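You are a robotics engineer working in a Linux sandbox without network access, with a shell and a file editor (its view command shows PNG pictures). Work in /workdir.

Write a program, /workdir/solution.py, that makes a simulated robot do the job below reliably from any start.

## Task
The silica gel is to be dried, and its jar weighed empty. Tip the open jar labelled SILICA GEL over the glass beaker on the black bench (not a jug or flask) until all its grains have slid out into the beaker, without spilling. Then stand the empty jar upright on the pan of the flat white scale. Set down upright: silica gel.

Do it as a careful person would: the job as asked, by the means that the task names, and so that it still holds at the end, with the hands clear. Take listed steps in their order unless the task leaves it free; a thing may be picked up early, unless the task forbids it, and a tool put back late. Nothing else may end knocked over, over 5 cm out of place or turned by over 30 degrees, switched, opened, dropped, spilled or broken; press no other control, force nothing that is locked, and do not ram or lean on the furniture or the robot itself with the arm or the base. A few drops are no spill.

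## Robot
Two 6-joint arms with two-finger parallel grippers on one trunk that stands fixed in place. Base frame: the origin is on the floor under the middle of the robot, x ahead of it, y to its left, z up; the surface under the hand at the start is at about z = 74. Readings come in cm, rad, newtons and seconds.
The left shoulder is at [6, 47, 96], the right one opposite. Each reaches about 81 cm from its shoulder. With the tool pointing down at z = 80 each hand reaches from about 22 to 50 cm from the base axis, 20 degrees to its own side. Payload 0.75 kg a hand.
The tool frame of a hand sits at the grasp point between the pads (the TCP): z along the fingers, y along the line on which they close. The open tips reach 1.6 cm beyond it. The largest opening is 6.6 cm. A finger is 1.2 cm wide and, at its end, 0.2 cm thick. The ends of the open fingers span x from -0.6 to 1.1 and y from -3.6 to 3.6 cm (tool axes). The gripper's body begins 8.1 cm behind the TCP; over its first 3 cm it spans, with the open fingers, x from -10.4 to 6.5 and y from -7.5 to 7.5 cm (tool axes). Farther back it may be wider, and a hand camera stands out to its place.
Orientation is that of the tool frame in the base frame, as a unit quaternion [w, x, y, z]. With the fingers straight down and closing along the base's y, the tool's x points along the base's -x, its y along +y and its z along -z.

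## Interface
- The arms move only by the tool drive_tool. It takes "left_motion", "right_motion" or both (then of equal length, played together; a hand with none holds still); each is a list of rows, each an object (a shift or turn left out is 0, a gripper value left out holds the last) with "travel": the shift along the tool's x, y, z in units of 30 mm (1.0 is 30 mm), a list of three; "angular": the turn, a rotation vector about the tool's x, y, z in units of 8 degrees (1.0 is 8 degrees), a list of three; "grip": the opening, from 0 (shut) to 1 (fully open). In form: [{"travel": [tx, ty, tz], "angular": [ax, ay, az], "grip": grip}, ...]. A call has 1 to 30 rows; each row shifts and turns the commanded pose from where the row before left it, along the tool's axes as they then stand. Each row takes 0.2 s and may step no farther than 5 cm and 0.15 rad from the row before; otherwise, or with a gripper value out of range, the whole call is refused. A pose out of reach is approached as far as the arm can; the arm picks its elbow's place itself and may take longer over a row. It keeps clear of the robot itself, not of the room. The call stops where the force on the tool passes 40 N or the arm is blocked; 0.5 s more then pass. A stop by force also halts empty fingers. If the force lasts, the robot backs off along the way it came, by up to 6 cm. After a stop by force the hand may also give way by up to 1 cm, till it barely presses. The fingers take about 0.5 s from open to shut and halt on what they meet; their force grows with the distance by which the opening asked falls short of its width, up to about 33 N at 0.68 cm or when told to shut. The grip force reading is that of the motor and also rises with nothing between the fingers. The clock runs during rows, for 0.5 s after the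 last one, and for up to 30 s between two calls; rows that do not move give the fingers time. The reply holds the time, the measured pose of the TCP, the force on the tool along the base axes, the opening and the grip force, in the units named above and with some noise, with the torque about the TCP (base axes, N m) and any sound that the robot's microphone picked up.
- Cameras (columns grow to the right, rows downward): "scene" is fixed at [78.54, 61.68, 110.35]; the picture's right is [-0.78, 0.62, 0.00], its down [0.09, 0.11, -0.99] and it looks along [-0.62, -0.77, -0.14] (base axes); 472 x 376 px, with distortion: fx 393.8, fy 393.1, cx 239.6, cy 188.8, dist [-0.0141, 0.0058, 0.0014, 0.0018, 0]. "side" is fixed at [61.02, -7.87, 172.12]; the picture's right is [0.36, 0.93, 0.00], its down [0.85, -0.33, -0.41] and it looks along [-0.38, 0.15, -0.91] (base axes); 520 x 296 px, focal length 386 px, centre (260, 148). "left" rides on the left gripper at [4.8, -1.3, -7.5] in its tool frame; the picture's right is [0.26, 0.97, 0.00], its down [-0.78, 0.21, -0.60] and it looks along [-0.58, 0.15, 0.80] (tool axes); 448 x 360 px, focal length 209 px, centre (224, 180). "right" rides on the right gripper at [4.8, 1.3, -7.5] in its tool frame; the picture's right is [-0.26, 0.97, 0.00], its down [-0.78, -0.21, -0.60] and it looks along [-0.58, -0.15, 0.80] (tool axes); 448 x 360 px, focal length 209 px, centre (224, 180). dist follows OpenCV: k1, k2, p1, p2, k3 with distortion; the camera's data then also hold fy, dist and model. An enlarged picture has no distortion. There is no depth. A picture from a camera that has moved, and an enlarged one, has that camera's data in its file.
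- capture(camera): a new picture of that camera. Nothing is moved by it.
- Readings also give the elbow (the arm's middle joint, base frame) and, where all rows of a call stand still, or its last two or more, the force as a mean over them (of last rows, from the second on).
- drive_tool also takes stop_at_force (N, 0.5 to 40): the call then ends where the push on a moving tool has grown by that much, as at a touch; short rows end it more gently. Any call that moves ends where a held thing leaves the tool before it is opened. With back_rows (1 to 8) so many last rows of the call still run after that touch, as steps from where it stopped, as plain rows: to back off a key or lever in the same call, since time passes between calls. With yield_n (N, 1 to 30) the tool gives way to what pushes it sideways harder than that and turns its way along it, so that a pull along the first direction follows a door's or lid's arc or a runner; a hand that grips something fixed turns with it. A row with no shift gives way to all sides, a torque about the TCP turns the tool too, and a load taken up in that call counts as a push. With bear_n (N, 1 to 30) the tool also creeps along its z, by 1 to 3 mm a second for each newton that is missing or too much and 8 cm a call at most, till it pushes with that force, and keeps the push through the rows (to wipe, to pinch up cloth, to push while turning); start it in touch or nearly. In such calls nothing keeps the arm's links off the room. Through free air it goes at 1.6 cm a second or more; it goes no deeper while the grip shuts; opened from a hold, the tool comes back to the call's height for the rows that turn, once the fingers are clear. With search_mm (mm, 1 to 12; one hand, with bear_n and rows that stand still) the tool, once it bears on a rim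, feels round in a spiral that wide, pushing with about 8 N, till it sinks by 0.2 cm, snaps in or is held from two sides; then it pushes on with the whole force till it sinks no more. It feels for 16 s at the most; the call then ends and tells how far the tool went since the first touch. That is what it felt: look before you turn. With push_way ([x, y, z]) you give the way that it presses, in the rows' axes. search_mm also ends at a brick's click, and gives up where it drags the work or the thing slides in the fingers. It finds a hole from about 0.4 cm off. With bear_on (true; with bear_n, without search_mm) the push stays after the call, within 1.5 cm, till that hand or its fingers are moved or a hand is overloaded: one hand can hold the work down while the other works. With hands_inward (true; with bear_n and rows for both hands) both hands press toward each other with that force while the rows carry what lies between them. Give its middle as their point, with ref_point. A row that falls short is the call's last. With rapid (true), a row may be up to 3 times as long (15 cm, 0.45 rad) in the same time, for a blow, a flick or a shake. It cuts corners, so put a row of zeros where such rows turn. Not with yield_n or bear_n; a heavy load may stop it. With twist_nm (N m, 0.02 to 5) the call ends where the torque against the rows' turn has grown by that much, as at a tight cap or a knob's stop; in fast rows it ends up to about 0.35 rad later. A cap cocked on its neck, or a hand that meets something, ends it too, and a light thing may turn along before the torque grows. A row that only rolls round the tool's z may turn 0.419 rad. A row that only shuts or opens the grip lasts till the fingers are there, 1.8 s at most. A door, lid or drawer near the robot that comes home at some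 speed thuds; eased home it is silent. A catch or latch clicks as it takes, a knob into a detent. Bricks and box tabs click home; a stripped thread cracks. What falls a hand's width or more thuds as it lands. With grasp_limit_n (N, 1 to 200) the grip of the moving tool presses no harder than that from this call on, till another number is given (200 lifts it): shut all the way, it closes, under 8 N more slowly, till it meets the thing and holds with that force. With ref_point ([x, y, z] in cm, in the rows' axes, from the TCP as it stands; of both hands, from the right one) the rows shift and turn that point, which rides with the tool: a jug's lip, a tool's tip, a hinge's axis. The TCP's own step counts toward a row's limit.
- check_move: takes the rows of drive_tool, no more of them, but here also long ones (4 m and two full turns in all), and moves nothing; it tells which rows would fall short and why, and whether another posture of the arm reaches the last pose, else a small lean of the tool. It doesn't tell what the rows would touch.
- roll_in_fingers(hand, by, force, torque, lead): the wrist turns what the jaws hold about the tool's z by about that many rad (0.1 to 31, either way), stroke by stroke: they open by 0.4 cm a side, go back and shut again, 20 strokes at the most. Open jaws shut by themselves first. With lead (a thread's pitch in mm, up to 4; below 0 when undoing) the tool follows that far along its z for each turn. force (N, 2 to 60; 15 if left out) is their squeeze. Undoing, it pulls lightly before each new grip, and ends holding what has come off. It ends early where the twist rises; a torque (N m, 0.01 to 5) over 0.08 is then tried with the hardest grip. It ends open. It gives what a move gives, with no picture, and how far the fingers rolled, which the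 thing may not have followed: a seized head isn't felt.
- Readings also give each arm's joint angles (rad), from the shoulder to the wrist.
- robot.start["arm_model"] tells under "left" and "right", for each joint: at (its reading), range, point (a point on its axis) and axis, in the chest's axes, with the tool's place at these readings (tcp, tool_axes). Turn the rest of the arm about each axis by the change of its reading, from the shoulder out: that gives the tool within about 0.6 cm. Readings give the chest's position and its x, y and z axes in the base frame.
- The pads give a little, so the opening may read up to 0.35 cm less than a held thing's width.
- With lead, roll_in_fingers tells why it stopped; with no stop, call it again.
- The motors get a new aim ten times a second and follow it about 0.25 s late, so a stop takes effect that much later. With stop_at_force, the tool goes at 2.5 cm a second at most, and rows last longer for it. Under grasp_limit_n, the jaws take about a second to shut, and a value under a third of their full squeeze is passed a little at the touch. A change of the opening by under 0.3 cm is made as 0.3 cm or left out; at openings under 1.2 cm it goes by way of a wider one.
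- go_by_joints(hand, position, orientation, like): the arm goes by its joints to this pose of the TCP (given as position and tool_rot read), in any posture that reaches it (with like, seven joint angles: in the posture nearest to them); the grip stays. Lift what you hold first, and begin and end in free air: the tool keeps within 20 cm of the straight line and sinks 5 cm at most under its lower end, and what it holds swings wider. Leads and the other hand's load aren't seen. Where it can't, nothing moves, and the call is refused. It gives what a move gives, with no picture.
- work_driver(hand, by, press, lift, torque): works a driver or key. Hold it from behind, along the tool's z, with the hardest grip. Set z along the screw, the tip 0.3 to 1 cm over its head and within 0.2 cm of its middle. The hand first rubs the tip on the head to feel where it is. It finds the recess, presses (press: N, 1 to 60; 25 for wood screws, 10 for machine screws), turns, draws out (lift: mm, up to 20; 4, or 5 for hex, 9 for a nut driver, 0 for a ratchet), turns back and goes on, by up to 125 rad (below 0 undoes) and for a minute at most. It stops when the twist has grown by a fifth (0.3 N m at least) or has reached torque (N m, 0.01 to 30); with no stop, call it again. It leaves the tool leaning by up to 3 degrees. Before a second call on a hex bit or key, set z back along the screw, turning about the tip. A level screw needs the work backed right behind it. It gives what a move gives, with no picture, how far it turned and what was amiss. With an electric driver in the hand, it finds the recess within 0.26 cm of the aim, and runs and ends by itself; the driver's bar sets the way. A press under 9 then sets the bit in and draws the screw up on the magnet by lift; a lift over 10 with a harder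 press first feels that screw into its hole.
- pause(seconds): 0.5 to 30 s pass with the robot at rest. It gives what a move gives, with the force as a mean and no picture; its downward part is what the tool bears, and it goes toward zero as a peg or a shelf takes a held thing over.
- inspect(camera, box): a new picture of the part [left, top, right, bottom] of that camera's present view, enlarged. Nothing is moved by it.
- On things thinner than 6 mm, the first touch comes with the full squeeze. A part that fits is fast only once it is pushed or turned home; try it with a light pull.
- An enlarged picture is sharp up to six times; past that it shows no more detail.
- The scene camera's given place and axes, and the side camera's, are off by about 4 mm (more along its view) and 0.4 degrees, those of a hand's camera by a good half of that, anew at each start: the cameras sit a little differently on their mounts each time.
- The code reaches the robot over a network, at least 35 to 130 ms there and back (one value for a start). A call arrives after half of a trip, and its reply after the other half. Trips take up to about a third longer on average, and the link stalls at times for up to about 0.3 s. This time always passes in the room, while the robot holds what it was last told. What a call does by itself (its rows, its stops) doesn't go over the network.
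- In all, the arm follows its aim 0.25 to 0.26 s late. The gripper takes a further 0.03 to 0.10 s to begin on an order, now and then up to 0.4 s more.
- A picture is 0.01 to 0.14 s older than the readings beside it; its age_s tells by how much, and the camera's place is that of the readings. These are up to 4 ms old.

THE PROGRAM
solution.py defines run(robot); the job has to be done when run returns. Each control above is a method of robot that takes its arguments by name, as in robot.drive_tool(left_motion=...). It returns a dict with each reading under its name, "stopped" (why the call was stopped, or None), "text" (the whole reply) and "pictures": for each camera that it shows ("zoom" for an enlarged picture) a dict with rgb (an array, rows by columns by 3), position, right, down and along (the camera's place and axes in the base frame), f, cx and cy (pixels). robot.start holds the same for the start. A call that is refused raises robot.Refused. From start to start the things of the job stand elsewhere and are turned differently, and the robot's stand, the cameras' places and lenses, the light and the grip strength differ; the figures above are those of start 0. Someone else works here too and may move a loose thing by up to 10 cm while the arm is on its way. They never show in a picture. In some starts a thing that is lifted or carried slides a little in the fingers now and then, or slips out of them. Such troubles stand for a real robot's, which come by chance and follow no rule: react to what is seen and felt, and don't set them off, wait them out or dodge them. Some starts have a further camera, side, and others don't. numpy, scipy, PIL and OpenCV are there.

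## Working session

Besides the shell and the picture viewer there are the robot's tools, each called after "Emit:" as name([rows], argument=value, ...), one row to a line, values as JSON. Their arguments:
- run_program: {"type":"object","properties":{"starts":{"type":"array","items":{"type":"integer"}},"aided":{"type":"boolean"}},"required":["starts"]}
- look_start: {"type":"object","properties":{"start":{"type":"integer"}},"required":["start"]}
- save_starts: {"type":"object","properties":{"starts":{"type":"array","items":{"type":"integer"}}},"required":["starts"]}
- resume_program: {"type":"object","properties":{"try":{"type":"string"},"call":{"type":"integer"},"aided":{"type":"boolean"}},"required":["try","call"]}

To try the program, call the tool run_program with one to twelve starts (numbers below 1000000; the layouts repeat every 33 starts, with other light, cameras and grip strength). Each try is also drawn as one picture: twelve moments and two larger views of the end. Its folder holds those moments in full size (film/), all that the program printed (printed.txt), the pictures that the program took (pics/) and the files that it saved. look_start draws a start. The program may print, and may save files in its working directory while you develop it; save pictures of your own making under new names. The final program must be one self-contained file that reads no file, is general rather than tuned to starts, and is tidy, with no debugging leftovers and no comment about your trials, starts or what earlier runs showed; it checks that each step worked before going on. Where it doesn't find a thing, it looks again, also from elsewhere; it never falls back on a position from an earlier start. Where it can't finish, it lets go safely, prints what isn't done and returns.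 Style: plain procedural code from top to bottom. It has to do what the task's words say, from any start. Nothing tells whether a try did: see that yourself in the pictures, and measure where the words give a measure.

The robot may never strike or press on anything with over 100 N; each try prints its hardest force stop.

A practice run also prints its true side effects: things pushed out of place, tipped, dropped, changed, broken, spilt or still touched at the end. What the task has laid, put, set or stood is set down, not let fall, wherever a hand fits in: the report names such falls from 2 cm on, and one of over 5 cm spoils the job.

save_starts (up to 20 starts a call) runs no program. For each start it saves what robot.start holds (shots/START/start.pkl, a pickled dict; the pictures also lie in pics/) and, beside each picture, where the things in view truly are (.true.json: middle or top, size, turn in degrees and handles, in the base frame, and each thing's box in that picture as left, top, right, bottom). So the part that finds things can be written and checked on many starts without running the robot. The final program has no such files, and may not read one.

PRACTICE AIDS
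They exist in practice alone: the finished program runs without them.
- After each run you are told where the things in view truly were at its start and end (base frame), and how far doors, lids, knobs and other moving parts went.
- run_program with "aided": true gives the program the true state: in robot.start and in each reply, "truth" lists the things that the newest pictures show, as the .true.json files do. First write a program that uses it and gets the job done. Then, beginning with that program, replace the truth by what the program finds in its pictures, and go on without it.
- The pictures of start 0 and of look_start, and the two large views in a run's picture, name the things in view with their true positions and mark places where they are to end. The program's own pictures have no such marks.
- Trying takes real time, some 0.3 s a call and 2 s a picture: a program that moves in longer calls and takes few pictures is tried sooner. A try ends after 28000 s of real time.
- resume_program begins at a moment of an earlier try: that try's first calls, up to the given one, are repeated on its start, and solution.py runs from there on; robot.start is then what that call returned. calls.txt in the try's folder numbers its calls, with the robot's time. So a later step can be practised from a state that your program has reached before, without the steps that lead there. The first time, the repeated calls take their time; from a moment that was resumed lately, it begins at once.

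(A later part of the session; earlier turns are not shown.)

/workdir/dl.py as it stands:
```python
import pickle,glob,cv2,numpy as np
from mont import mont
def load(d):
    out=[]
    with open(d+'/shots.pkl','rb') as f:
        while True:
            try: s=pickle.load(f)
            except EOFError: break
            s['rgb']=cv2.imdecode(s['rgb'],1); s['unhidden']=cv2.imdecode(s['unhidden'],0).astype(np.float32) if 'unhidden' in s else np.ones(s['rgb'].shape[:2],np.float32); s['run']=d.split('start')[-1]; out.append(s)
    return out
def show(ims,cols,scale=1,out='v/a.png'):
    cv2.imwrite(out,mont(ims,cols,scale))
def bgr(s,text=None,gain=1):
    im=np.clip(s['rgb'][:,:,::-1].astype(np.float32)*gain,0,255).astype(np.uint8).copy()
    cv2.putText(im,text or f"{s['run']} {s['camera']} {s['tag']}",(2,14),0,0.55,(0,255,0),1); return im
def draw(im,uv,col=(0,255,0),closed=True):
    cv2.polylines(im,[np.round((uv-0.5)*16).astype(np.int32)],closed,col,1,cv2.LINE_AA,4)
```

```bash
cd /workdir; cat src/e_bench.py src/f_track.py
```

```text
# ---------------------------------------------------------------- the scale and what else lies on the bench

def white_from_above(shot, height):
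    """The picture laid onto a level plane: 1 where it is white, 0 where dark, nan where it shows nothing of it."""
    grey = shot["rgb"].astype(np.float32).mean(2)
    white = np.where(shot["unhidden"] > 0, np.clip((grey / np.percentile(grey, 99) - 0.4) / 0.25, 0, 1), np.nan)
    pixels = project(shot, np.dstack([*MAP, np.full_like(MAP[0], BENCH + height)]))
    return map_coordinates(white, [pixels[..., 1] - 0.5, pixels[..., 0] - 0.5], order=1, cval=np.nan)


def from_scale(x, y, middle, yaw):
    """How far places lie outside the scale's outline (below 0: inside), and how far along it."""
    along = (x - middle[0]) * np.cos(yaw) + (y - middle[1]) * np.sin(yaw)
    across = (y - middle[1]) * np.cos(yaw) - (x - middle[0]) * np.sin(yaw)
    a, b = abs(along) - SCALE_LENGTH / 2 + 2, abs(across) - SCALE_WIDTH / 2 + 2
    return np.hypot(np.maximum(a, 0), np.maximum(b, 0)) + np.minimum(np.maximum(a, b), 0) - 2, along


def mean_under(image, seen, weights):
    """For each place of the map, the weighted mean of what is seen round it."""
    total, share = (cv2.filter2D(layer.astype(np.float32), -1, weights / weights.sum(), borderType=cv2.BORDER_CONSTANT)
                    for layer in (image, seen))
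    return total / (0.2 + 0.8 * share)


def find_scale(shots):
    """The scale as a white plate with dark round it: middle, yaw away from its display, fit (0 to 1), and
    a map of how white the bench is."""
    tops = np.array([white_from_above(shot, SCALE_HEIGHT) for shot in shots])
    rounds = np.where(np.isnan(tops), np.nan, np.fmin(tops, [white_from_above(shot, 0) for shot in shots]))
    views = (~np.isnan(tops)).sum(0)
    top, beside = (np.nansum(maps, 0) / np.maximum(views, 1) for maps in (tops, rounds))
    x, y = np.mgrid[-16:16.1:MAP_STEP, -16:16.1:MAP_STEP]
    best = (-np.inf,)
    for yaw in rad(np.arange(-90, 90, 3)):
        out = from_scale(x, y, ZERO, yaw)[0]
        inner, outer = np.exp(-((out + 0.8) / 0.6) ** 2) + 0.15 * (out < -1), np.exp(-((out - 0.8) / 0.6) ** 2)
        score = mean_under(top, views > 0, inner) - mean_under(beside, views > 0, outer)
        score[MAP[0] > SCALE_FARTHEST] = -1
        k = score.argmax()
        best = max(best, (score.flat[k], MAP[0].flat[k], MAP[1].flat[k], yaw))
    fit, middle, yaw = best[0], np.array(best[1:3]), best[3]
    out, along = from_scale(*MAP, middle, yaw)
    dark = (1 - np.nan_to_num(tops).max(0)) * (views > 0) * (out < -1.5)
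    return middle, yaw + np.pi * (dark[along > 6].sum() > dark[along < -6].sum()), fit, top


def locate_scale(world, cameras):
    """Find the scale anew. Gives a map of how white the bench is, or None if no scale shows."""
    shots = [shot for shot in (look(world, name, above((36, -8), 0), 36) for name in cameras) if shot]
    for shot in shots: keep(shot, 'bench')  # dev
    if not shots:
        return None
    middle, yaw, fit, white = find_scale(shots)
    note('scale', middle, np.degrees(yaw), fit, 'true', DEV['truth'].get('bench scale', {}).get('centre'))  # dev
    if fit < 0.4:
        return None
    if "scale" in world and np.cos(yaw - world["scale"][1]) < 0:
        yaw -= np.pi
    world["scale"] = middle, yaw
    return white


def map_bench(world, cameras):
    """Find the scale, and take whatever else is white for something in the way."""
    white = locate_scale(world, cameras)
    if white is None:
        return False
    clutter = (white > 0.6) & (from_scale(*MAP, *world["scale"])[0] > 1.5)
    for thing in ("jar", "beaker"):
        place = world["state"][SLOT[thing]]
        clutter &= np.hypot(MAP[0] - place[0], MAP[1] - place[1]) > 4.6
    world["room"] = MAP_STEP * distance_transform_edt(~cv2.erode(clutter.astype(np.uint8), np.ones((2, 2))).astype(bool))
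    np.save('room%d.npy' % DEV['t'], world["room"])  # dev
    return True


def pan_middle(world):
    middle, yaw = world["scale"]
    return middle + PAN_SHIFT * np.array([np.cos(yaw), np.sin(yaw)])


def floor_at(world, place):
    """Height over the bench of what a thing stands on there."""
    return SCALE_HEIGHT if "scale" in world and from_scale(*place[:2], *world["scale"])[0] < 0 else 0.0


def clearance(world, points):
    """The least distance of these points from the bench, the robot's platform and the things."""
    x, y, height = points[:, 0], points[:, 1], points[:, 2] - BENCH
    room = map_coordinates(world["room"], [(x - MAP[0][0, 0]) / MAP_STEP, (y - MAP[1][0, 0]) / MAP_STEP], order=1, mode="nearest")
    blocks = [(x - PLATFORM_EDGE, PLATFORM_TOP - BENCH), (from_scale(x, y, *world["scale"])[0] - 1.0, SCALE_HEIGHT), (room, CLUTTER_HEIGHT),
              (np.linalg.norm(points[:, :2] - world["state"][SLOT["beaker"]], axis=1) - RIM_RADIUS - 0.8, RIM_HEIGHT + 0.4)]
    return min(height.min(), *(np.hypot(np.maximum(beside, 0), np.maximum(height - top, 0)).min() for beside, top in blocks))


def hand_clearance(world, arm, joints):
    place, axes = pose(arm, joints)
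    return clearance(world, place + HAND_POINTS @ axes.T)


# ---------------------------------------------------------------- keeping track of the things

def make_world(robot):
    state = np.zeros(len(FIRST_SPREAD))
    world = {"robot": robot, "state": state, "spread": np.diag(FIRST_SPREAD ** 2), "holder": None, "found": set(),
             "pours": 0, "empty": False,
             "arms": {hand: {"hand": hand, "offset": state[SLOT[hand]], "way": np.ones(6), "practised": False,
                             "lag": np.array([JOINT_FRICTION - JOINT_SAG, -JOINT_FRICTION - JOINT_SAG])} for hand in HANDS}}
    read(world, robot.start)
    for arm in world["arms"].values():
        arm["aim"] = arm["joints"]
    pictures = robot.start["pictures"]
    world["cameras"] = [name for name in ("side", "scene", "right", "left") if name in pictures]
    world["cameras"] = [name for name in world["cameras"] if name not in DEV['hide']]  # dev
    world["first shots"] = {name: as_shot(world, name, pictures[name]) for name in world["cameras"]}
    return world


def others(world, arm):
    return [name for name in world["cameras"] if name != arm["hand"]]


def in_hand(world):
    """The held jar in tool axes: the middle of its ring, its axis and its pitch."""
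    x, y, z, pitch, lean = world["state"][SLOT["held"]]
    return np.array([x, y, z]), unit(np.array([-np.cos(pitch), lean, -np.sin(pitch)])), pitch


def place_of(world, thing):
    """The middle of the foot of the standing jar or beaker."""
    place = world["state"][SLOT[thing]]
    return above(place, floor_at(world, place) if thing == "jar" else 0)


def expected(world, thing):
    """Middle and axis of the circle by which the thing is known."""
    if thing == "held":
        (place, axes), (ring, axis, _) = pose(world["holder"]), in_hand(world)
        return place + axes @ ring, axes @ axis
    return place_of(world, thing) + UP * (RIM_HEIGHT if thing == "beaker" else RING_HEIGHT), UP


def in_camera(world, shot, thing):
    shot, (middle, axis) = placed(world, shot), expected(world, thing)
    return (middle - shot["place"]) @ shot["axes"], axis @ shot["axes"]


def slopes(world, function):
    """A function's value at the present estimate, and its derivatives by each estimated number."""
    value, columns = function(), []
    for k in range(len(world["state"])):
        world["state"][k] += 1e-5
        columns.append((function() - value) / 1e-5)
        world["state"][k] -= 1e-5
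    return value, np.array(columns).T


def misfit_of(world, sighting):
    """By how many of its own standard errors a sighting differs from the estimate."""
    (middle, axis), seen = in_camera(world, sighting["shot"], sighting["thing"]), sighting["middle"]
    far = np.linalg.norm(seen)
    aside = 0.1 + 0.003 * far if sighting["shot"]["camera"] in HANDS else 0.05 + 0.0012 * far
    if sighting["thing"] == "beaker":
        away, lean, rough = 0.1 + 0.025 * far, 0.1, 1 + 10 * max(0.0, 0.7 - sighting["fit"])
    else:
        away, lean, rough = max(0.45, 0.12 + 0.012 * far), 0.07 if far < 14 else 0.045, 1 + 8 * max(0.0, 0.88 - sighting["fit"])
    return np.r_[(unit(middle) * far - seen) / aside, (np.linalg.norm(middle) - far) / away, (axis - sighting["axis"]) / lean] / rough


def surprise(world, sighting):
    error, slope = slopes(world, lambda: misfit_of(world, sighting))
    return error @ np.linalg.solve(slope @ world["spread"] @ slope.T + np.eye(len(error)), error)


def take_in(world, sighting):
    """One update of an iterated Kalman filter."""
    state, spread, before = world["state"], world["spread"], world["state"].copy()
    for _ in range(2):
        error, slope = slopes(world, lambda: misfit_of(world, sighting))
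        gain = spread @ slope.T @ np.linalg.inv(slope @ spread @ slope.T + np.eye(len(error)))
        state[:] = before - gain @ (error + slope @ (before - state))
    spread -= gain @ slope @ spread
    spread[:] = (spread + spread.T) / 2


def loosen(world, thing, values):
    """Set a thing's place, and forget how well it was known. A held jar may slide along its axis most of all."""
    slot = SLOT[thing]
    world["state"][slot] = values
    world["spread"][slot], world["spread"][:, slot] = 0, 0
    world["spread"][slot, slot] = np.diag(FIRST_SPREAD[slot] ** 2)
    if thing == "held":
        slide = np.r_[2 * in_hand(world)[1], 0, 0]
        world["spread"][slot, slot] += np.outer(slide, slide)


def sight(world, name, thing, least_reach=2.5):
    """Look for the thing round its expected place with one camera."""
    view, (middle, axis) = whole_view(world, name), expected(world, thing)
    slope = view["axes"] @ slopes(world, lambda: in_camera(world, view, thing)[0])[1]
    doubt, flat = slope @ world["spread"] @ slope.T, np.eye(3) - np.outer(axis, axis)
    across = max(least_reach, min(10.0, 1.5 + 2.2 * np.sqrt(np.linalg.eigvalsh(flat @ doubt @ flat)[-1])))
    along = min(6.0, 0.2 + 2.2 * np.sqrt(axis @ doubt @ axis))
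    shot = look(world, name, middle, across + 3, axis, max(1.5, 0.7 * along))
    if shot is None:
        return None
    if thing == "beaker":
        jar = world["state"][SLOT["jar"]] if "jar" in world["found"] else np.full(2, np.inf)
        found = find_rim(shot, middle, axis, across, along, jar)
    else:
        found = find_ring(shot, middle, axis, across, along)
    keep(shot, thing, found=found, middle=middle, axis=axis, across=across, along=along, holder=bool(world['holder']))  # dev
    if found is None or found[2] < (0.5 if thing == "beaker" else 0.65) or found[1] @ axis < 0.85:
        note('   ', name, thing, 'nothing', found[2] if found else None, across, along)  # dev
        return None
    return {"shot": shot, "thing": thing, "fit": found[2], "place": found[0],
            "middle": (found[0] - shot["place"]) @ shot["axes"], "axis": found[1] @ shot["axes"]}


def observe(world, thing, cameras):
    """Look at the thing where it should be, and improve all estimates. Gives the summed fit of the views
    that agree, which is over 1 only for two views or more, and 0 if the thing isn't there."""
    if thing == "held":
        loosen(world, thing, world["state"][SLOT[thing]])
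    sightings = [sighting for sighting in (sight(world, name, thing) for name in cameras) if sighting]
    for sighting in sightings:
        sighting["surprise"] = surprise(world, sighting)
    support = 0.0
    if sum(s["fit"] * np.sign(SURPRISE - s["surprise"]) for s in sightings) > 0:
        for sighting in sorted(sightings, key=lambda s: s["surprise"] - 20 * s["fit"]):
            note('   ', sighting['shot']['camera'], thing, 'fit', sighting['fit'], 'surprise', surprise(world, sighting), sighting['place'])  # dev
            if surprise(world, sighting) < SURPRISE:
                take_in(world, sighting)
                support += sighting["fit"]
    elif sightings: note('  SURPRISED', thing, [(s['shot']['camera'], round(s['fit'], 2), round(s['surprise']), s['place']) for s in sightings])  # dev
    report(world, thing, support)  # dev
    return support


def search(world, thing, cameras):
    """Look for the jar or the beaker round its last place and, with empty hands, all over the bench.
    The place that most views agree on wins."""
    last = [world["state"][SLOT[thing]].copy()] if world["state"][SLOT[thing]].any() else []
    world["found"].discard(thing)
    note('  SEARCH', thing)  # dev
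    before = best = (1.0, world["state"].copy(), world["spread"].copy())
    for patch, name in [(patch, name) for patch in last + ([] if world["holder"] else PATCHES) for name in cameras]:
        loosen(world, thing, patch)
        sighting = sight(world, name, thing, PATCH_RADIUS)
        if sighting:
            loosen(world, thing, sighting["place"][:2])
            support = observe(world, thing, cameras)
            if support > best[0]:
                best = (support, world["state"].copy(), world["spread"].copy())
        world["state"][:], world["spread"][:] = before[1:]
        if best[0] > 1.6:
            break
    world["state"][:], world["spread"][:] = best[1:]
    if best is not before:
        world["found"].add(thing)
    return thing in world["found"]


def locate(world, thing, cameras):
    """Confirm where the jar or the beaker stands; search if it isn't there."""
    return (thing in world["found"] and observe(world, thing, cameras) > 0) or search(world, thing, cameras)
```

```bash
cd /workdir; cat src/g_job.py
```

```text
# ---------------------------------------------------------------- planning

def foot_at_grip(pitch):
    """Where the jar's foot is in tool axes after a grip at this pitch."""
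    return GRIP_HEIGHT * np.array([np.cos(pitch), 0, np.sin(pitch)])


def foot_in_hand(world):
    ring, axis, _ = in_hand(world)
    return ring - RING_HEIGHT * axis


def on_the_way(arm, way, back, up):
    """The posture with the jar's foot, real or to be, that far behind and above the way's end."""
    yaw = heading_to(arm["hand"], way["place"]) + way["swerve"]
    target = way["place"] + up * UP - back * np.array([np.cos(yaw), np.sin(yaw), 0])
    return posture(arm, target, way["pitch"] + way["lean"], 0, way["swerve"], way["foot"])


def best_way(world, arm, place, pitch, foot, leans=(0.0,)):
    """The way to a jar standing at this place that keeps the hand clearest of everything, or None."""
    best = None
    for lean in leans:
        for swerve in (0, -15, 15, -25, 25, -35, -45, -55, -65, -80):
            way = {"place": place, "pitch": pitch, "foot": foot, "lean": lean, "swerve": SIDE[arm["hand"]] * rad(swerve)}
            path = [on_the_way(arm, way, *point) for point in WAY_IN]
            if any(joints is None for joints in path):
                continue
            room = min(hand_clearance(world, arm, joints) for joints in path)
            way["merit"] = min(room, 1.7) - 0.003 * abs(swerve) - 6 * abs(lean)
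            if room > 0.5 and (best is None or way["merit"] > best["merit"]):
                best = way
    return best


def way_to_pan(world, arm, pitch, foot):
    """The way to a place on the pan, as near to its middle as the arm allows, or None."""
    middle = above(pan_middle(world), SCALE_HEIGHT)
    for short in (0.0, 1.2, 2.4):
        place = middle + short * unit((SHOULDER[arm["hand"]] - middle) * [1, 1, 0])
        way = best_way(world, arm, place, pitch, foot, LEANS)
        if way and way["merit"] > 0.2 * (2.4 - short):
            return way
    return None


def full_roll(arm):
    return min(rad(167), JOINT_HIGH[5] - 0.02 + arm["offset"][5])


def pour_posture(world, arm, ring, axis, part, lift=0.0):
    """The posture at this part (0 to 1) of the turn from upright to fully tipped, or None, and the jar's tilt in it.

    The lowest point of the mouth stays just short of the beaker's middle, as low as the hand allows.
    """
    pitch = np.arctan2(-axis[2], -axis[0])
    last = np.clip(np.pi - POUR_TILT - pitch - rad(2), rad(-8), rad(10))
    pitch, roll = pitch + (last - pitch) * part ** 2, SIDE[arm["hand"]] * full_roll(arm) * part
    beaker = place_of(world, "beaker")
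    axes = tool_axes(heading_to(arm["hand"], beaker), pitch, roll)
    upright = axes @ axis
    ahead = unit(upright * [1, 1, 0] + 0.05 * SIDE[arm["hand"]] * axes[:, 1] * [1, 1, 0] * (part < 0.3))
    tilt = np.arccos(upright[2])
    lip = ring + (JAR_HEIGHT - RING_HEIGHT) * axis + MOUTH_RADIUS * (ahead * upright[2] - UP * np.sin(tilt)) @ axes
    height = RIM_HEIGHT + np.interp(tilt, rad([0, 50, 90, 105, 118]), [13, 10, 4.2, 3.2, 2.0]) + lift
    for more in (0, 0.5, 1.0, 1.5, 2.0, 2.5):
        joints = posture(arm, beaker + (height + more) * UP - 1.2 * ahead, pitch, roll, 0, lip)
        if joints is None or hand_clearance(world, arm, joints) > 0.7:
            return joints, tilt
    return None, tilt


def pour_ease(world, arm, ring, axis):
    """0 if this arm can't pour with this grip, else up to 1, and less where its elbow is nearly straight."""
    steps = [pour_posture(world, arm, ring, axis, part) for part in (0, 0.3, 0.6, 0.8, 1)]
    if any(joints is None for joints, _ in steps) or steps[-1][1] < POUR_TILT - rad(8):
        return 0.0
    return np.interp(min(joints[2] for joints, _ in steps), [0.45, 1.0], [0.3, 1.0])


def ease_after_grip(world, arm, pitch):
    foot = foot_at_grip(pitch)
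    return pour_ease(world, arm, foot - RING_HEIGHT * unit(foot), -unit(foot))


def choose_grip(world, place):
    """The hand and the way to take the jar at this place, best such that it can do all that is left, or None."""
    best = None
    for arm in world["arms"].values():
        for pitch in GRIP_PITCHES:
            way = best_way(world, arm, place, pitch, foot_at_grip(pitch))
            if way is None:
                continue
            places = way_to_pan(world, arm, pitch, way["foot"]) is not None
            ease = float(places) if world["empty"] else ease_after_grip(world, arm, pitch)
            way.update(arm=arm, useful=ease > 0)
            way["merit"] += 1.2 * way["useful"] + 2.2 * ease + 0.6 * places + 0.3 * arm["practised"] - 1.5 * pitch
            if best is None or way["merit"] > best["merit"]:
                best = way
    return best


def way_to_bench(world, arm):
    """The way to a near, free place on the bench, best one where the jar can be gripped better, or None."""
    here = pose(arm)[0]
    places = [above((x, y), 0) for x in range(36, 53, 4) for y in range(-10, 31, 4)]
    for useful in (True, False):
        for place in sorted(places, key=lambda p: np.linalg.norm(p - here)):
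            if clearance(world, circle(place + 1.7 * UP, JAR_RADIUS + 1.5, count=16)) < 1.5:
                continue
            way = best_way(world, arm, place, in_hand(world)[2], foot_in_hand(world), LEANS)
            grip = way and choose_grip(world, place)
            if grip and (grip["useful"] or not useful):
                return way
    return None


# ---------------------------------------------------------------- the steps of the job

def view_from(world, arm, place, height, back, pitch, roll):
    """Take a hand to where its camera looks down on a place."""
    toward = unit((above(place, 0) - SHOULDER[arm["hand"]]) * [1, 1, 0])
    for more in (0, 5, 10, 15):
        joints = posture(arm, above(place, height) - (back + more) * toward, pitch, roll)
        if joints is not None:
            return swing(world, arm, joints)
    return False


def survey(world):
    """Find jar, beaker and scale, from further places if one of them doesn't show."""
    cameras = world["cameras"]
    for turn in range(1 + len(PATCHES)):
        for arm in world["arms"].values():
            park(world, arm)
        if turn:
            arm = world["arms"]["right" if PATCHES[turn - 1][1] < 0 else "left"]
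            view_from(world, arm, PATCHES[turn - 1], 36, 16, rad(22), SIDE[arm["hand"]] * rad(160))
        if locate(world, "jar", cameras) and locate(world, "beaker", cameras) and map_bench(world, cameras):
            return True
    return False


def follow(world, arm, way, points):
    """Glide through those of these points of a way that are in reach."""
    return glide(world, arm, [on_the_way(arm, way, *point) for point in points], 1.2)


def still_held(world, arm):
    """Whether the jar is in the fingers. If it isn't, the hand gets clear of it."""
    if world["holder"] and arm["gap"] < 3.5:
        print("The jar has slipped out of the fingers.")
        loosen(world, "jar", expected(world, "held")[0][:2])
        world["holder"] = None
        rise(world, arm)
        set_grip(world, arm, 1)
    return world["holder"] is not None


def held_well(world, arm):
    """Measure how the jar sits in the hand. Tells whether the fingers are on its straight part, near its widest."""
    if not still_held(world, arm) or not observe(world, "held", world["cameras"]):
        return False
    ring, axis, _ = in_hand(world)
    return arm["gap"] > 5.2 and 1.9 < ring @ axis < 6.0 and np.linalg.norm(ring - (ring @ axis) * axis) < 2.0


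def reach_in(world, arm, way):
    """Bring the open fingers round the jar. Backs out if it or the beaker has moved, or the hand meets something."""
    planned = {thing: place_of(world, thing) for thing in ("jar", "beaker")}
    if not swing(world, arm, on_the_way(arm, way, *WAY_IN[0])):
        return False
    for k in range(1, len(WAY_IN)):
        joints = on_the_way(arm, way, *WAY_IN[k])
        fine = joints is not None and settle(world, arm, joints, 1.5 if k < 3 else 0.8) < 0.8
        note('way in', WAY_IN[k], fine, joints is not None and pose(arm)[0] - pose(arm, joints)[0], arm['joints'], DEV['reply'][arm['hand'] + '_force'])  # dev
        if fine and k < 3:
            fine = (observe(world, "jar", world["cameras"]) > 0 and locate(world, "beaker", others(world, arm))
                    and all(np.linalg.norm(place_of(world, thing) - place) < 1.5 for thing, place in planned.items()))
        if not fine:
            follow(world, arm, way, WAY_IN[k - 1::-1])
            return False
        way["place"] = place_of(world, "jar")
    return True


def pick(world):
    """Grip the jar from the side and lift it. A jar that then sits badly is put back."""
    way, cameras = choose_grip(world, place_of(world, "jar")), world["cameras"]
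    arm = way["arm"]
    for other in world["arms"].values():
        if other is not arm:
            park(world, other)
    # Close views from two postures show how the joints are off, before the hand goes near anything.
    if not arm["practised"]:
        view_from(world, arm, place_of(world, "beaker"), 25, 7, rad(22), SIDE[arm["hand"]] * rad(160))
        observe(world, "jar", cameras)
        observe(world, "beaker", cameras)
        arm["practised"] = True
    view_from(world, arm, place_of(world, "jar"), 21, 11, rad(55), 0)
    if not (locate(world, "jar", cameras) and locate(world, "beaker", cameras)):
        return
    way = choose_grip(world, place_of(world, "jar"))
    if way: note('grip', way['arm']['hand'], np.degrees([way['pitch'], way['swerve']]), way['merit'], way['useful'], 'offsets', np.degrees(arm['offset']))  # dev
    if way is None or way["arm"] is not arm or not reach_in(world, arm, way):
        return
    set_grip(world, arm, 0)
    note('gap', arm['gap'], DEV['truth'].get('silica gel jar'))  # dev
    if not 5.2 < arm["gap"] < 6.25:
        set_grip(world, arm, 1)
        follow(world, arm, way, WAY_IN[-2::-1])
        return
    place, axes = pose(arm)
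    ring, axis = (expected(world, "jar")[0] - place) @ axes, UP @ axes
    world["holder"], world["way back"] = arm, way
    world["found"].discard("jar")
    loosen(world, "held", [ring[0], 0, ring[2], np.arctan2(-axis[2], -axis[0]), 0])
    follow(world, arm, way, [(0, 3), (0, 9), WAY_IN[0]])
    if not held_well(world, arm) and world["holder"]:
        print("The jar sits badly in the fingers and is put back.")
        set_down(world, arm, best_way(world, arm, way["place"], in_hand(world)[2], foot_in_hand(world), LEANS) or way)


def tip_to(world, arm, tilt, turn, lift=0.0):
    """Turn the jar about its lip to this tilt, or as near to it as the wrist goes. Tells whether it got there."""
    ring, axis, _ = in_hand(world)
    parts = np.linspace(0, 1, 21)
    first = np.clip((arm["joints"][5] + arm["offset"][5]) / full_roll(arm), 0, 1)
    last = np.interp(tilt, np.maximum.accumulate([pour_posture(world, arm, ring, axis, part)[1] for part in parts]), parts)
    path = [pour_posture(world, arm, ring, axis, part, lift)[0] for part in np.linspace(first, last, 4 + int(10 * abs(last - first)))]
    through = glide(world, arm, path, 1.2, turn)
    ok = [q for q in path if q is not None]  # dev
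    if ok: note('tip', np.degrees(tilt), last, through, len(path) - len(ok), pose(arm)[0] - pose(arm, ok[-1])[0], arm['joints'], 'room', min(hand_clearance(world, arm, q) for q in ok)); report(world, 'held', '-')  # dev
    return still_held(world, arm) and through


def hover(world, arm):
    """Hold the jar upright, high over the beaker. Gives that posture, or None."""
    for _ in range(3):
        planned = place_of(world, "beaker")
        joints = pour_posture(world, arm, *in_hand(world)[:2], 0, 2.5)[0]
        if joints is None or not pour_ease(world, arm, *in_hand(world)[:2]):
            return None
        swing(world, arm, joints)
        if not (held_well(world, arm) and locate(world, "beaker", world["cameras"])):
            return None
        if np.linalg.norm(place_of(world, "beaker") - planned) < 1.5:
            return joints
    return None


def pour(world, arm, wary):
    """Tip the jar over the beaker. Tells whether it was held steeply enough for all grains to slide out."""
    # No grain leaves a jar that is about level, so the aim is checked there.
    for tilt, turn in ((92, 0.1), (110, 0.035)):
        if not (tip_to(world, arm, rad(tilt), turn) and held_well(world, arm) and pour_ease(world, arm, *in_hand(world)[:2])):
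            return False
        if not observe(world, "beaker", world["cameras"]) and wary:
            return False
    if not tip_to(world, arm, rad(130), 0.035):
        return False
    observe(world, "held", world["cameras"])
    keep(look(world, 'scene', expected(world, 'beaker')[0] + UP, 9), 'pour')  # dev
    if not tip_to(world, arm, np.pi, 0.035):
        return False
    steepest = np.arccos(expected(world, "held")[1][2])
    for tilt in (steepest - rad(6), np.pi) * 2:
        if not tip_to(world, arm, tilt, 0.1):
            return False
    read(world, world["robot"].pause(seconds=1.5))
    keep(look(world, 'scene', expected(world, 'beaker')[0] + UP, 9), 'pour')  # dev
    return steepest > rad(145)


def grains_show(world, arm):
    """Whether the hand's camera sees grains at the foot of the upright jar."""
    (ring, axis), aside = expected(world, "held"), pose(arm)[1][:, 1]
    foot = ring - RING_HEIGHT * axis
    first = look(world, arm["hand"], foot + 0.7 * axis, 4.0, axis)
    if first is None:
        return False
    glide(world, arm, [arm["joints"] - [0.12, 0, 0, 0, 0, 0]])
    second = zoom(world, arm["hand"], first["box"], foot)
    for shot in (first, second): keep(shot, 'empty' if world['pours'] else 'full', middle=ring, axis=axis, aside=aside)  # dev
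    note('grain area', grain_area([first, second], foot, axis, aside))  # dev
    return grain_area([first, second], foot, axis, aside) > 0.5


def empty_jar(world, arm):
    """Pour until no grains show in the jar, as long as grip and reach allow. The jar ends upright."""
    for attempt in range(4):
        before = place_of(world, "beaker")
        upright = hover(world, arm)
        if upright is None:
            return
        if not world['pours']: grains_show(world, arm); hover(world, arm)  # dev
        # A beaker that didn't show past the hand, and then turns out not to have moved, is merely hidden.
        tipped = pour(world, arm, attempt == 0 or np.linalg.norm(place_of(world, "beaker") - before) > 1.5)
        world["pours"] += tipped
        for _ in range(3):
            if not still_held(world, arm) or tip_to(world, arm, 0.0, 0.12, 2.5) and glide(world, arm, [upright], 1.2, 0.12):
                break
        if not still_held(world, arm):
            return
        observe(world, "held", world["cameras"])
        world["empty"] = tipped and not grains_show(world, arm)
        if world["empty"] or world["pours"] >= MOST_POURS:
            return


def set_down(world, arm, way):
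    """Lower the jar till it stands, open the fingers and leave. Where that can't be done, it is lifted again."""
    for step, up in enumerate(np.arange(6.0, -3.1, -0.75)):
        way = dict(way, pitch=in_hand(world)[2], foot=foot_in_hand(world))
        joints, last = on_the_way(arm, way, 0, up), on_the_way(arm, way, 0, 0)
        if joints is None or last is None or hand_clearance(world, arm, last) < 0.2:
            break
        through = glide(world, arm, [joints], 0.5 if step else 1.2, learn=up > 4)
        if not still_held(world, arm):
            return
        # The soft arm stays behind its command once the jar bears on something.
        short = (pose(arm)[0] - pose(arm, joints)[0])[2]
        note('down', up, pose(arm)[0] - pose(arm, joints)[0], DEV['reply'][arm['hand'] + '_force'], DEV['truth'].get('silica gel jar', {}).get('foot_top_z'), DEV['truth'].get('silica gel jar', {}).get('tilt'))  # dev
        if step in (0, 5) or (short > 0.7 and up > 0):
            observe(world, "held", world["cameras"])
        place, axes = pose(arm)
        foot = place + axes @ foot_in_hand(world)
        if (short > 0.7 and foot[2] < way["place"][2] + 0.9) or short > 1.8 or not through:
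            way = dict(way, place=place + axes @ way["foot"])
            follow(world, arm, way, [(0, -0.1)])
            set_grip(world, arm, 1)
            note('open', pose(arm)[0] - place, DEV['truth'].get('silica gel jar'))  # dev
            world["holder"] = None
            loosen(world, "jar", foot[:2])
            world["found"].add("jar")
            follow(world, arm, way, WAY_IN[-2::-1])
            note('left', DEV['truth'].get('silica gel jar'))  # dev
            return
    follow(world, arm, way, [(0, 9), WAY_IN[0]])


def put_away(world, arm):
    """Stand the emptied jar on the pan; where it isn't empty or this grip won't do, stand it on the bench."""
    for _ in range(3):
        way = world["empty"] and way_to_pan(world, arm, in_hand(world)[2], foot_in_hand(world)) or way_to_bench(world, arm)
        note('goal', way)  # dev
        if way is None:
            return
        pan, beaker = pan_middle(world), place_of(world, "beaker")
        swing(world, arm, on_the_way(arm, way, *WAY_IN[0]))
        if not still_held(world, arm):
            return
        scale = world["scale"]
        locate_scale(world, others(world, arm))
        locate(world, "beaker", others(world, arm))
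        if np.linalg.norm(pan_middle(world) - pan) < 2.0 and np.linalg.norm(place_of(world, "beaker") - beaker) < 1.5:
            world["scale"] = scale
            set_down(world, arm, way)
            return


def on_pan(world):
    return np.linalg.norm(place_of(world, "jar")[:2] - pan_middle(world)) < 3.6


def do_job(world):
    """Work in rounds, each of which starts from what is seen. Gives what stood in the way, or None when done."""
    for _ in range(MOST_ROUNDS):
        if world["holder"] is None:
            if not survey(world):
                return "jar, beaker and scale were not all found"
            if world["empty"] and on_pan(world):
                return None
            if choose_grip(world, place_of(world, "jar")) is None:
                return "no hand gets at the jar"
            if not world["empty"] and not any(ease_after_grip(world, arm, GRIP_PITCHES[0]) for arm in world["arms"].values()):
                return "no hand can pour over the beaker"
            pick(world)
        arm = world["holder"]
        if world["holder"] and not world["empty"]:
            empty_jar(world, arm)
        if not world["empty"] and world["pours"] >= MOST_POURS:
            print("Something still shows in the jar, though it was fully tipped %d times." % world["pours"])
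            world["empty"] = True
        if world["holder"]:
            put_away(world, arm)
    return "the jar was handled too often"


def run(robot):
    world = make_world(robot)
    try:
        obstacle = do_job(world)
    except robot.Refused as why:
        obstacle = "a call was refused (%s)" % why
    arm = world["holder"]
    if arm and swing(world, arm, on_the_way(arm, world["way back"], *WAY_IN[0])):
        set_down(world, arm, world["way back"])
    note('offsets', np.degrees(world['state'][:12]))  # dev
    if 'scale' in world: keep(look(world, 'scene', expected(world, 'beaker')[0] - 4 * UP, 9), 'end'); keep(look(world, world['cameras'][0], expected(world, 'beaker')[0] - 4 * UP, 12), 'end'); keep(look(world, 'right', place_of(world, 'jar') + 2 * UP, 7), 'end'); keep(look(world, world['cameras'][0], above(world['scale'][0], 2), 12), 'end')  # dev
    if obstacle is None:
        print("Done: the gel is poured and the jar stands on the scale.")
    else:
        print("Not done: %s, as %s." % ("the jar isn't on the scale" if world["empty"] else "the jar isn't emptied or on the scale", obstacle))
```

View /workdir/v/a.png

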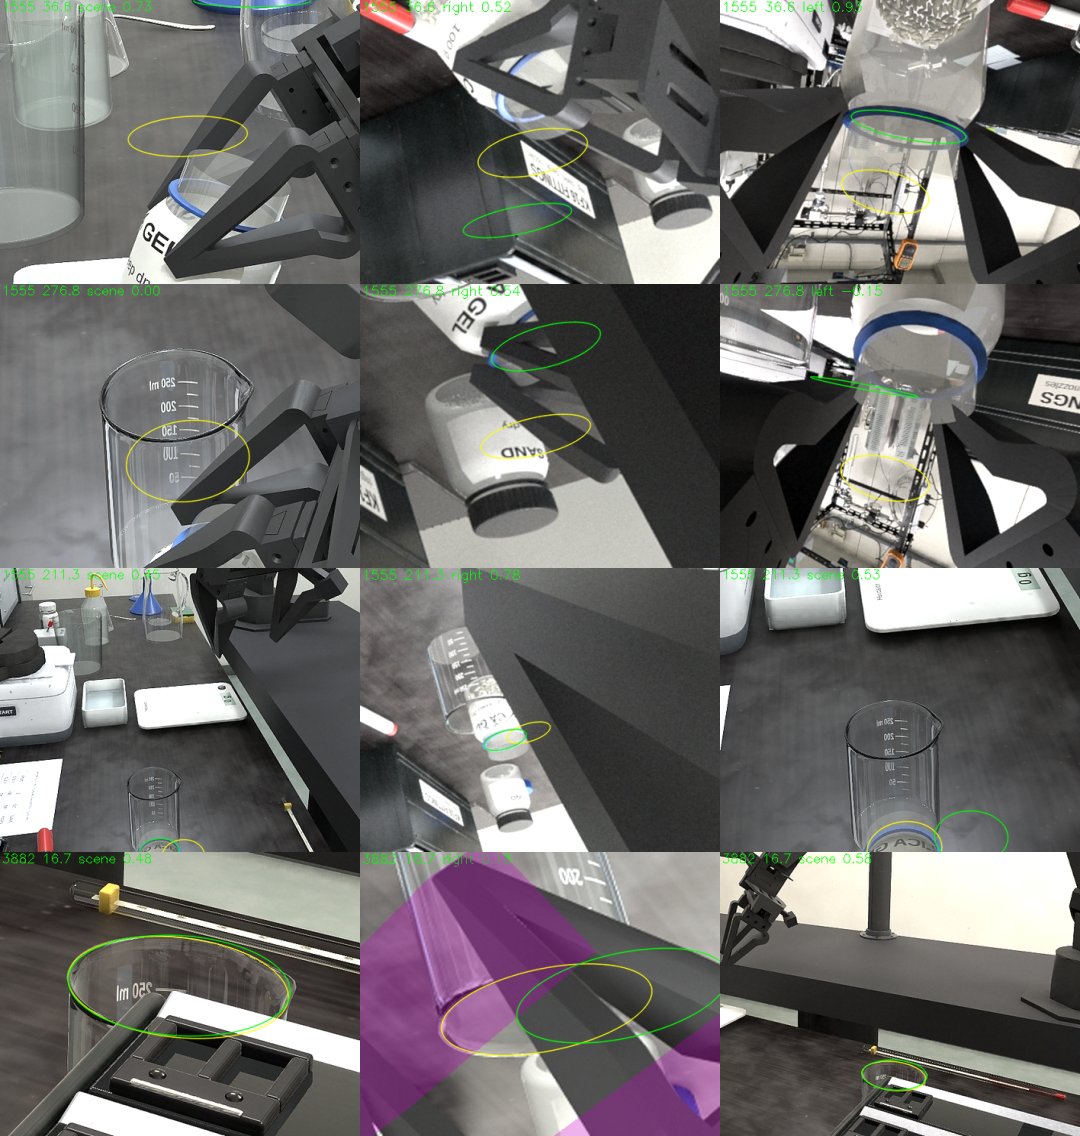

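```bash
cd /workdir; cat lg.sh t3.py endshow.py; sh lg.sh runs/023_start1555 200 | head -150
```

```text
# compact log: drop the per-camera lines
grep -v -E "^ *[0-9.]+     (left|right|side|scene) " runs/$1/log.txt | sed -E -e "s/'name': 'silica gel jar', //; s/'size': \[6.0, 6.0, 9.3\], //; s/np.float64//g; s/ tilt 0 ERR/ ERR/; s/ +/ /g; s/'//g; s/ 0.05\] tilt 0/]/" | cut -c1-${2:-150}
from dl import *
import importlib.util,sys,itertools
sp=importlib.util.spec_from_file_location('sol','solution.py'); M=importlib.util.module_from_spec(sp); sp.loader.exec_module(M)
ims=[]; C={}
for a in sys.argv[2:]:
    d,tag,t,*n=a.split(':')
    if d not in C: C[d]=load('runs/'+d)
    for s in [s for s in C[d] if s['tag']==tag and abs(s['t']-float(t))<0.06][:int(n[0]) if n else 4]:
        f=s.get('found'); im=bgr(s,f"{s['run']} {t} {s['camera']} {f[2] if f else 0:.2f}",1.2); R=3.45 if tag=='beaker' else 2.39
        if tag=='beaker': im[s['unhidden']==0]=(im[s['unhidden']==0]*0.7+np.array([60,0,60])).astype(np.uint8)
        if 'middle' in s: draw(im,M.project(s,M.circle(s['middle'],R,s['axis'])),(0,255,255))
        if f: draw(im,M.project(s,M.circle(f[0],R,f[1])),(0,255,0))
        ims.append(cv2.resize(im,(360,284),interpolation=cv2.INTER_AREA))
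show(ims,int(sys.argv[1]))
from dl import *
import sys
ims=[]
for d in sorted(glob.glob(sys.argv[1])):
    S=load(d); P=[s for s in S if s['tag']=='pour']; E=[s for s in S if s['tag']=='end']
    for s in P[-2:-1]+E[:2]:
        im=cv2.resize(bgr(s,' ',1.15),(260,200)); cv2.putText(im,s['run'],(2,14),0,0.5,(0,255,0),1); ims.append(im)
show(ims,6)grep: runs/runs/023_start1555/log.txt: No such file or directory
```

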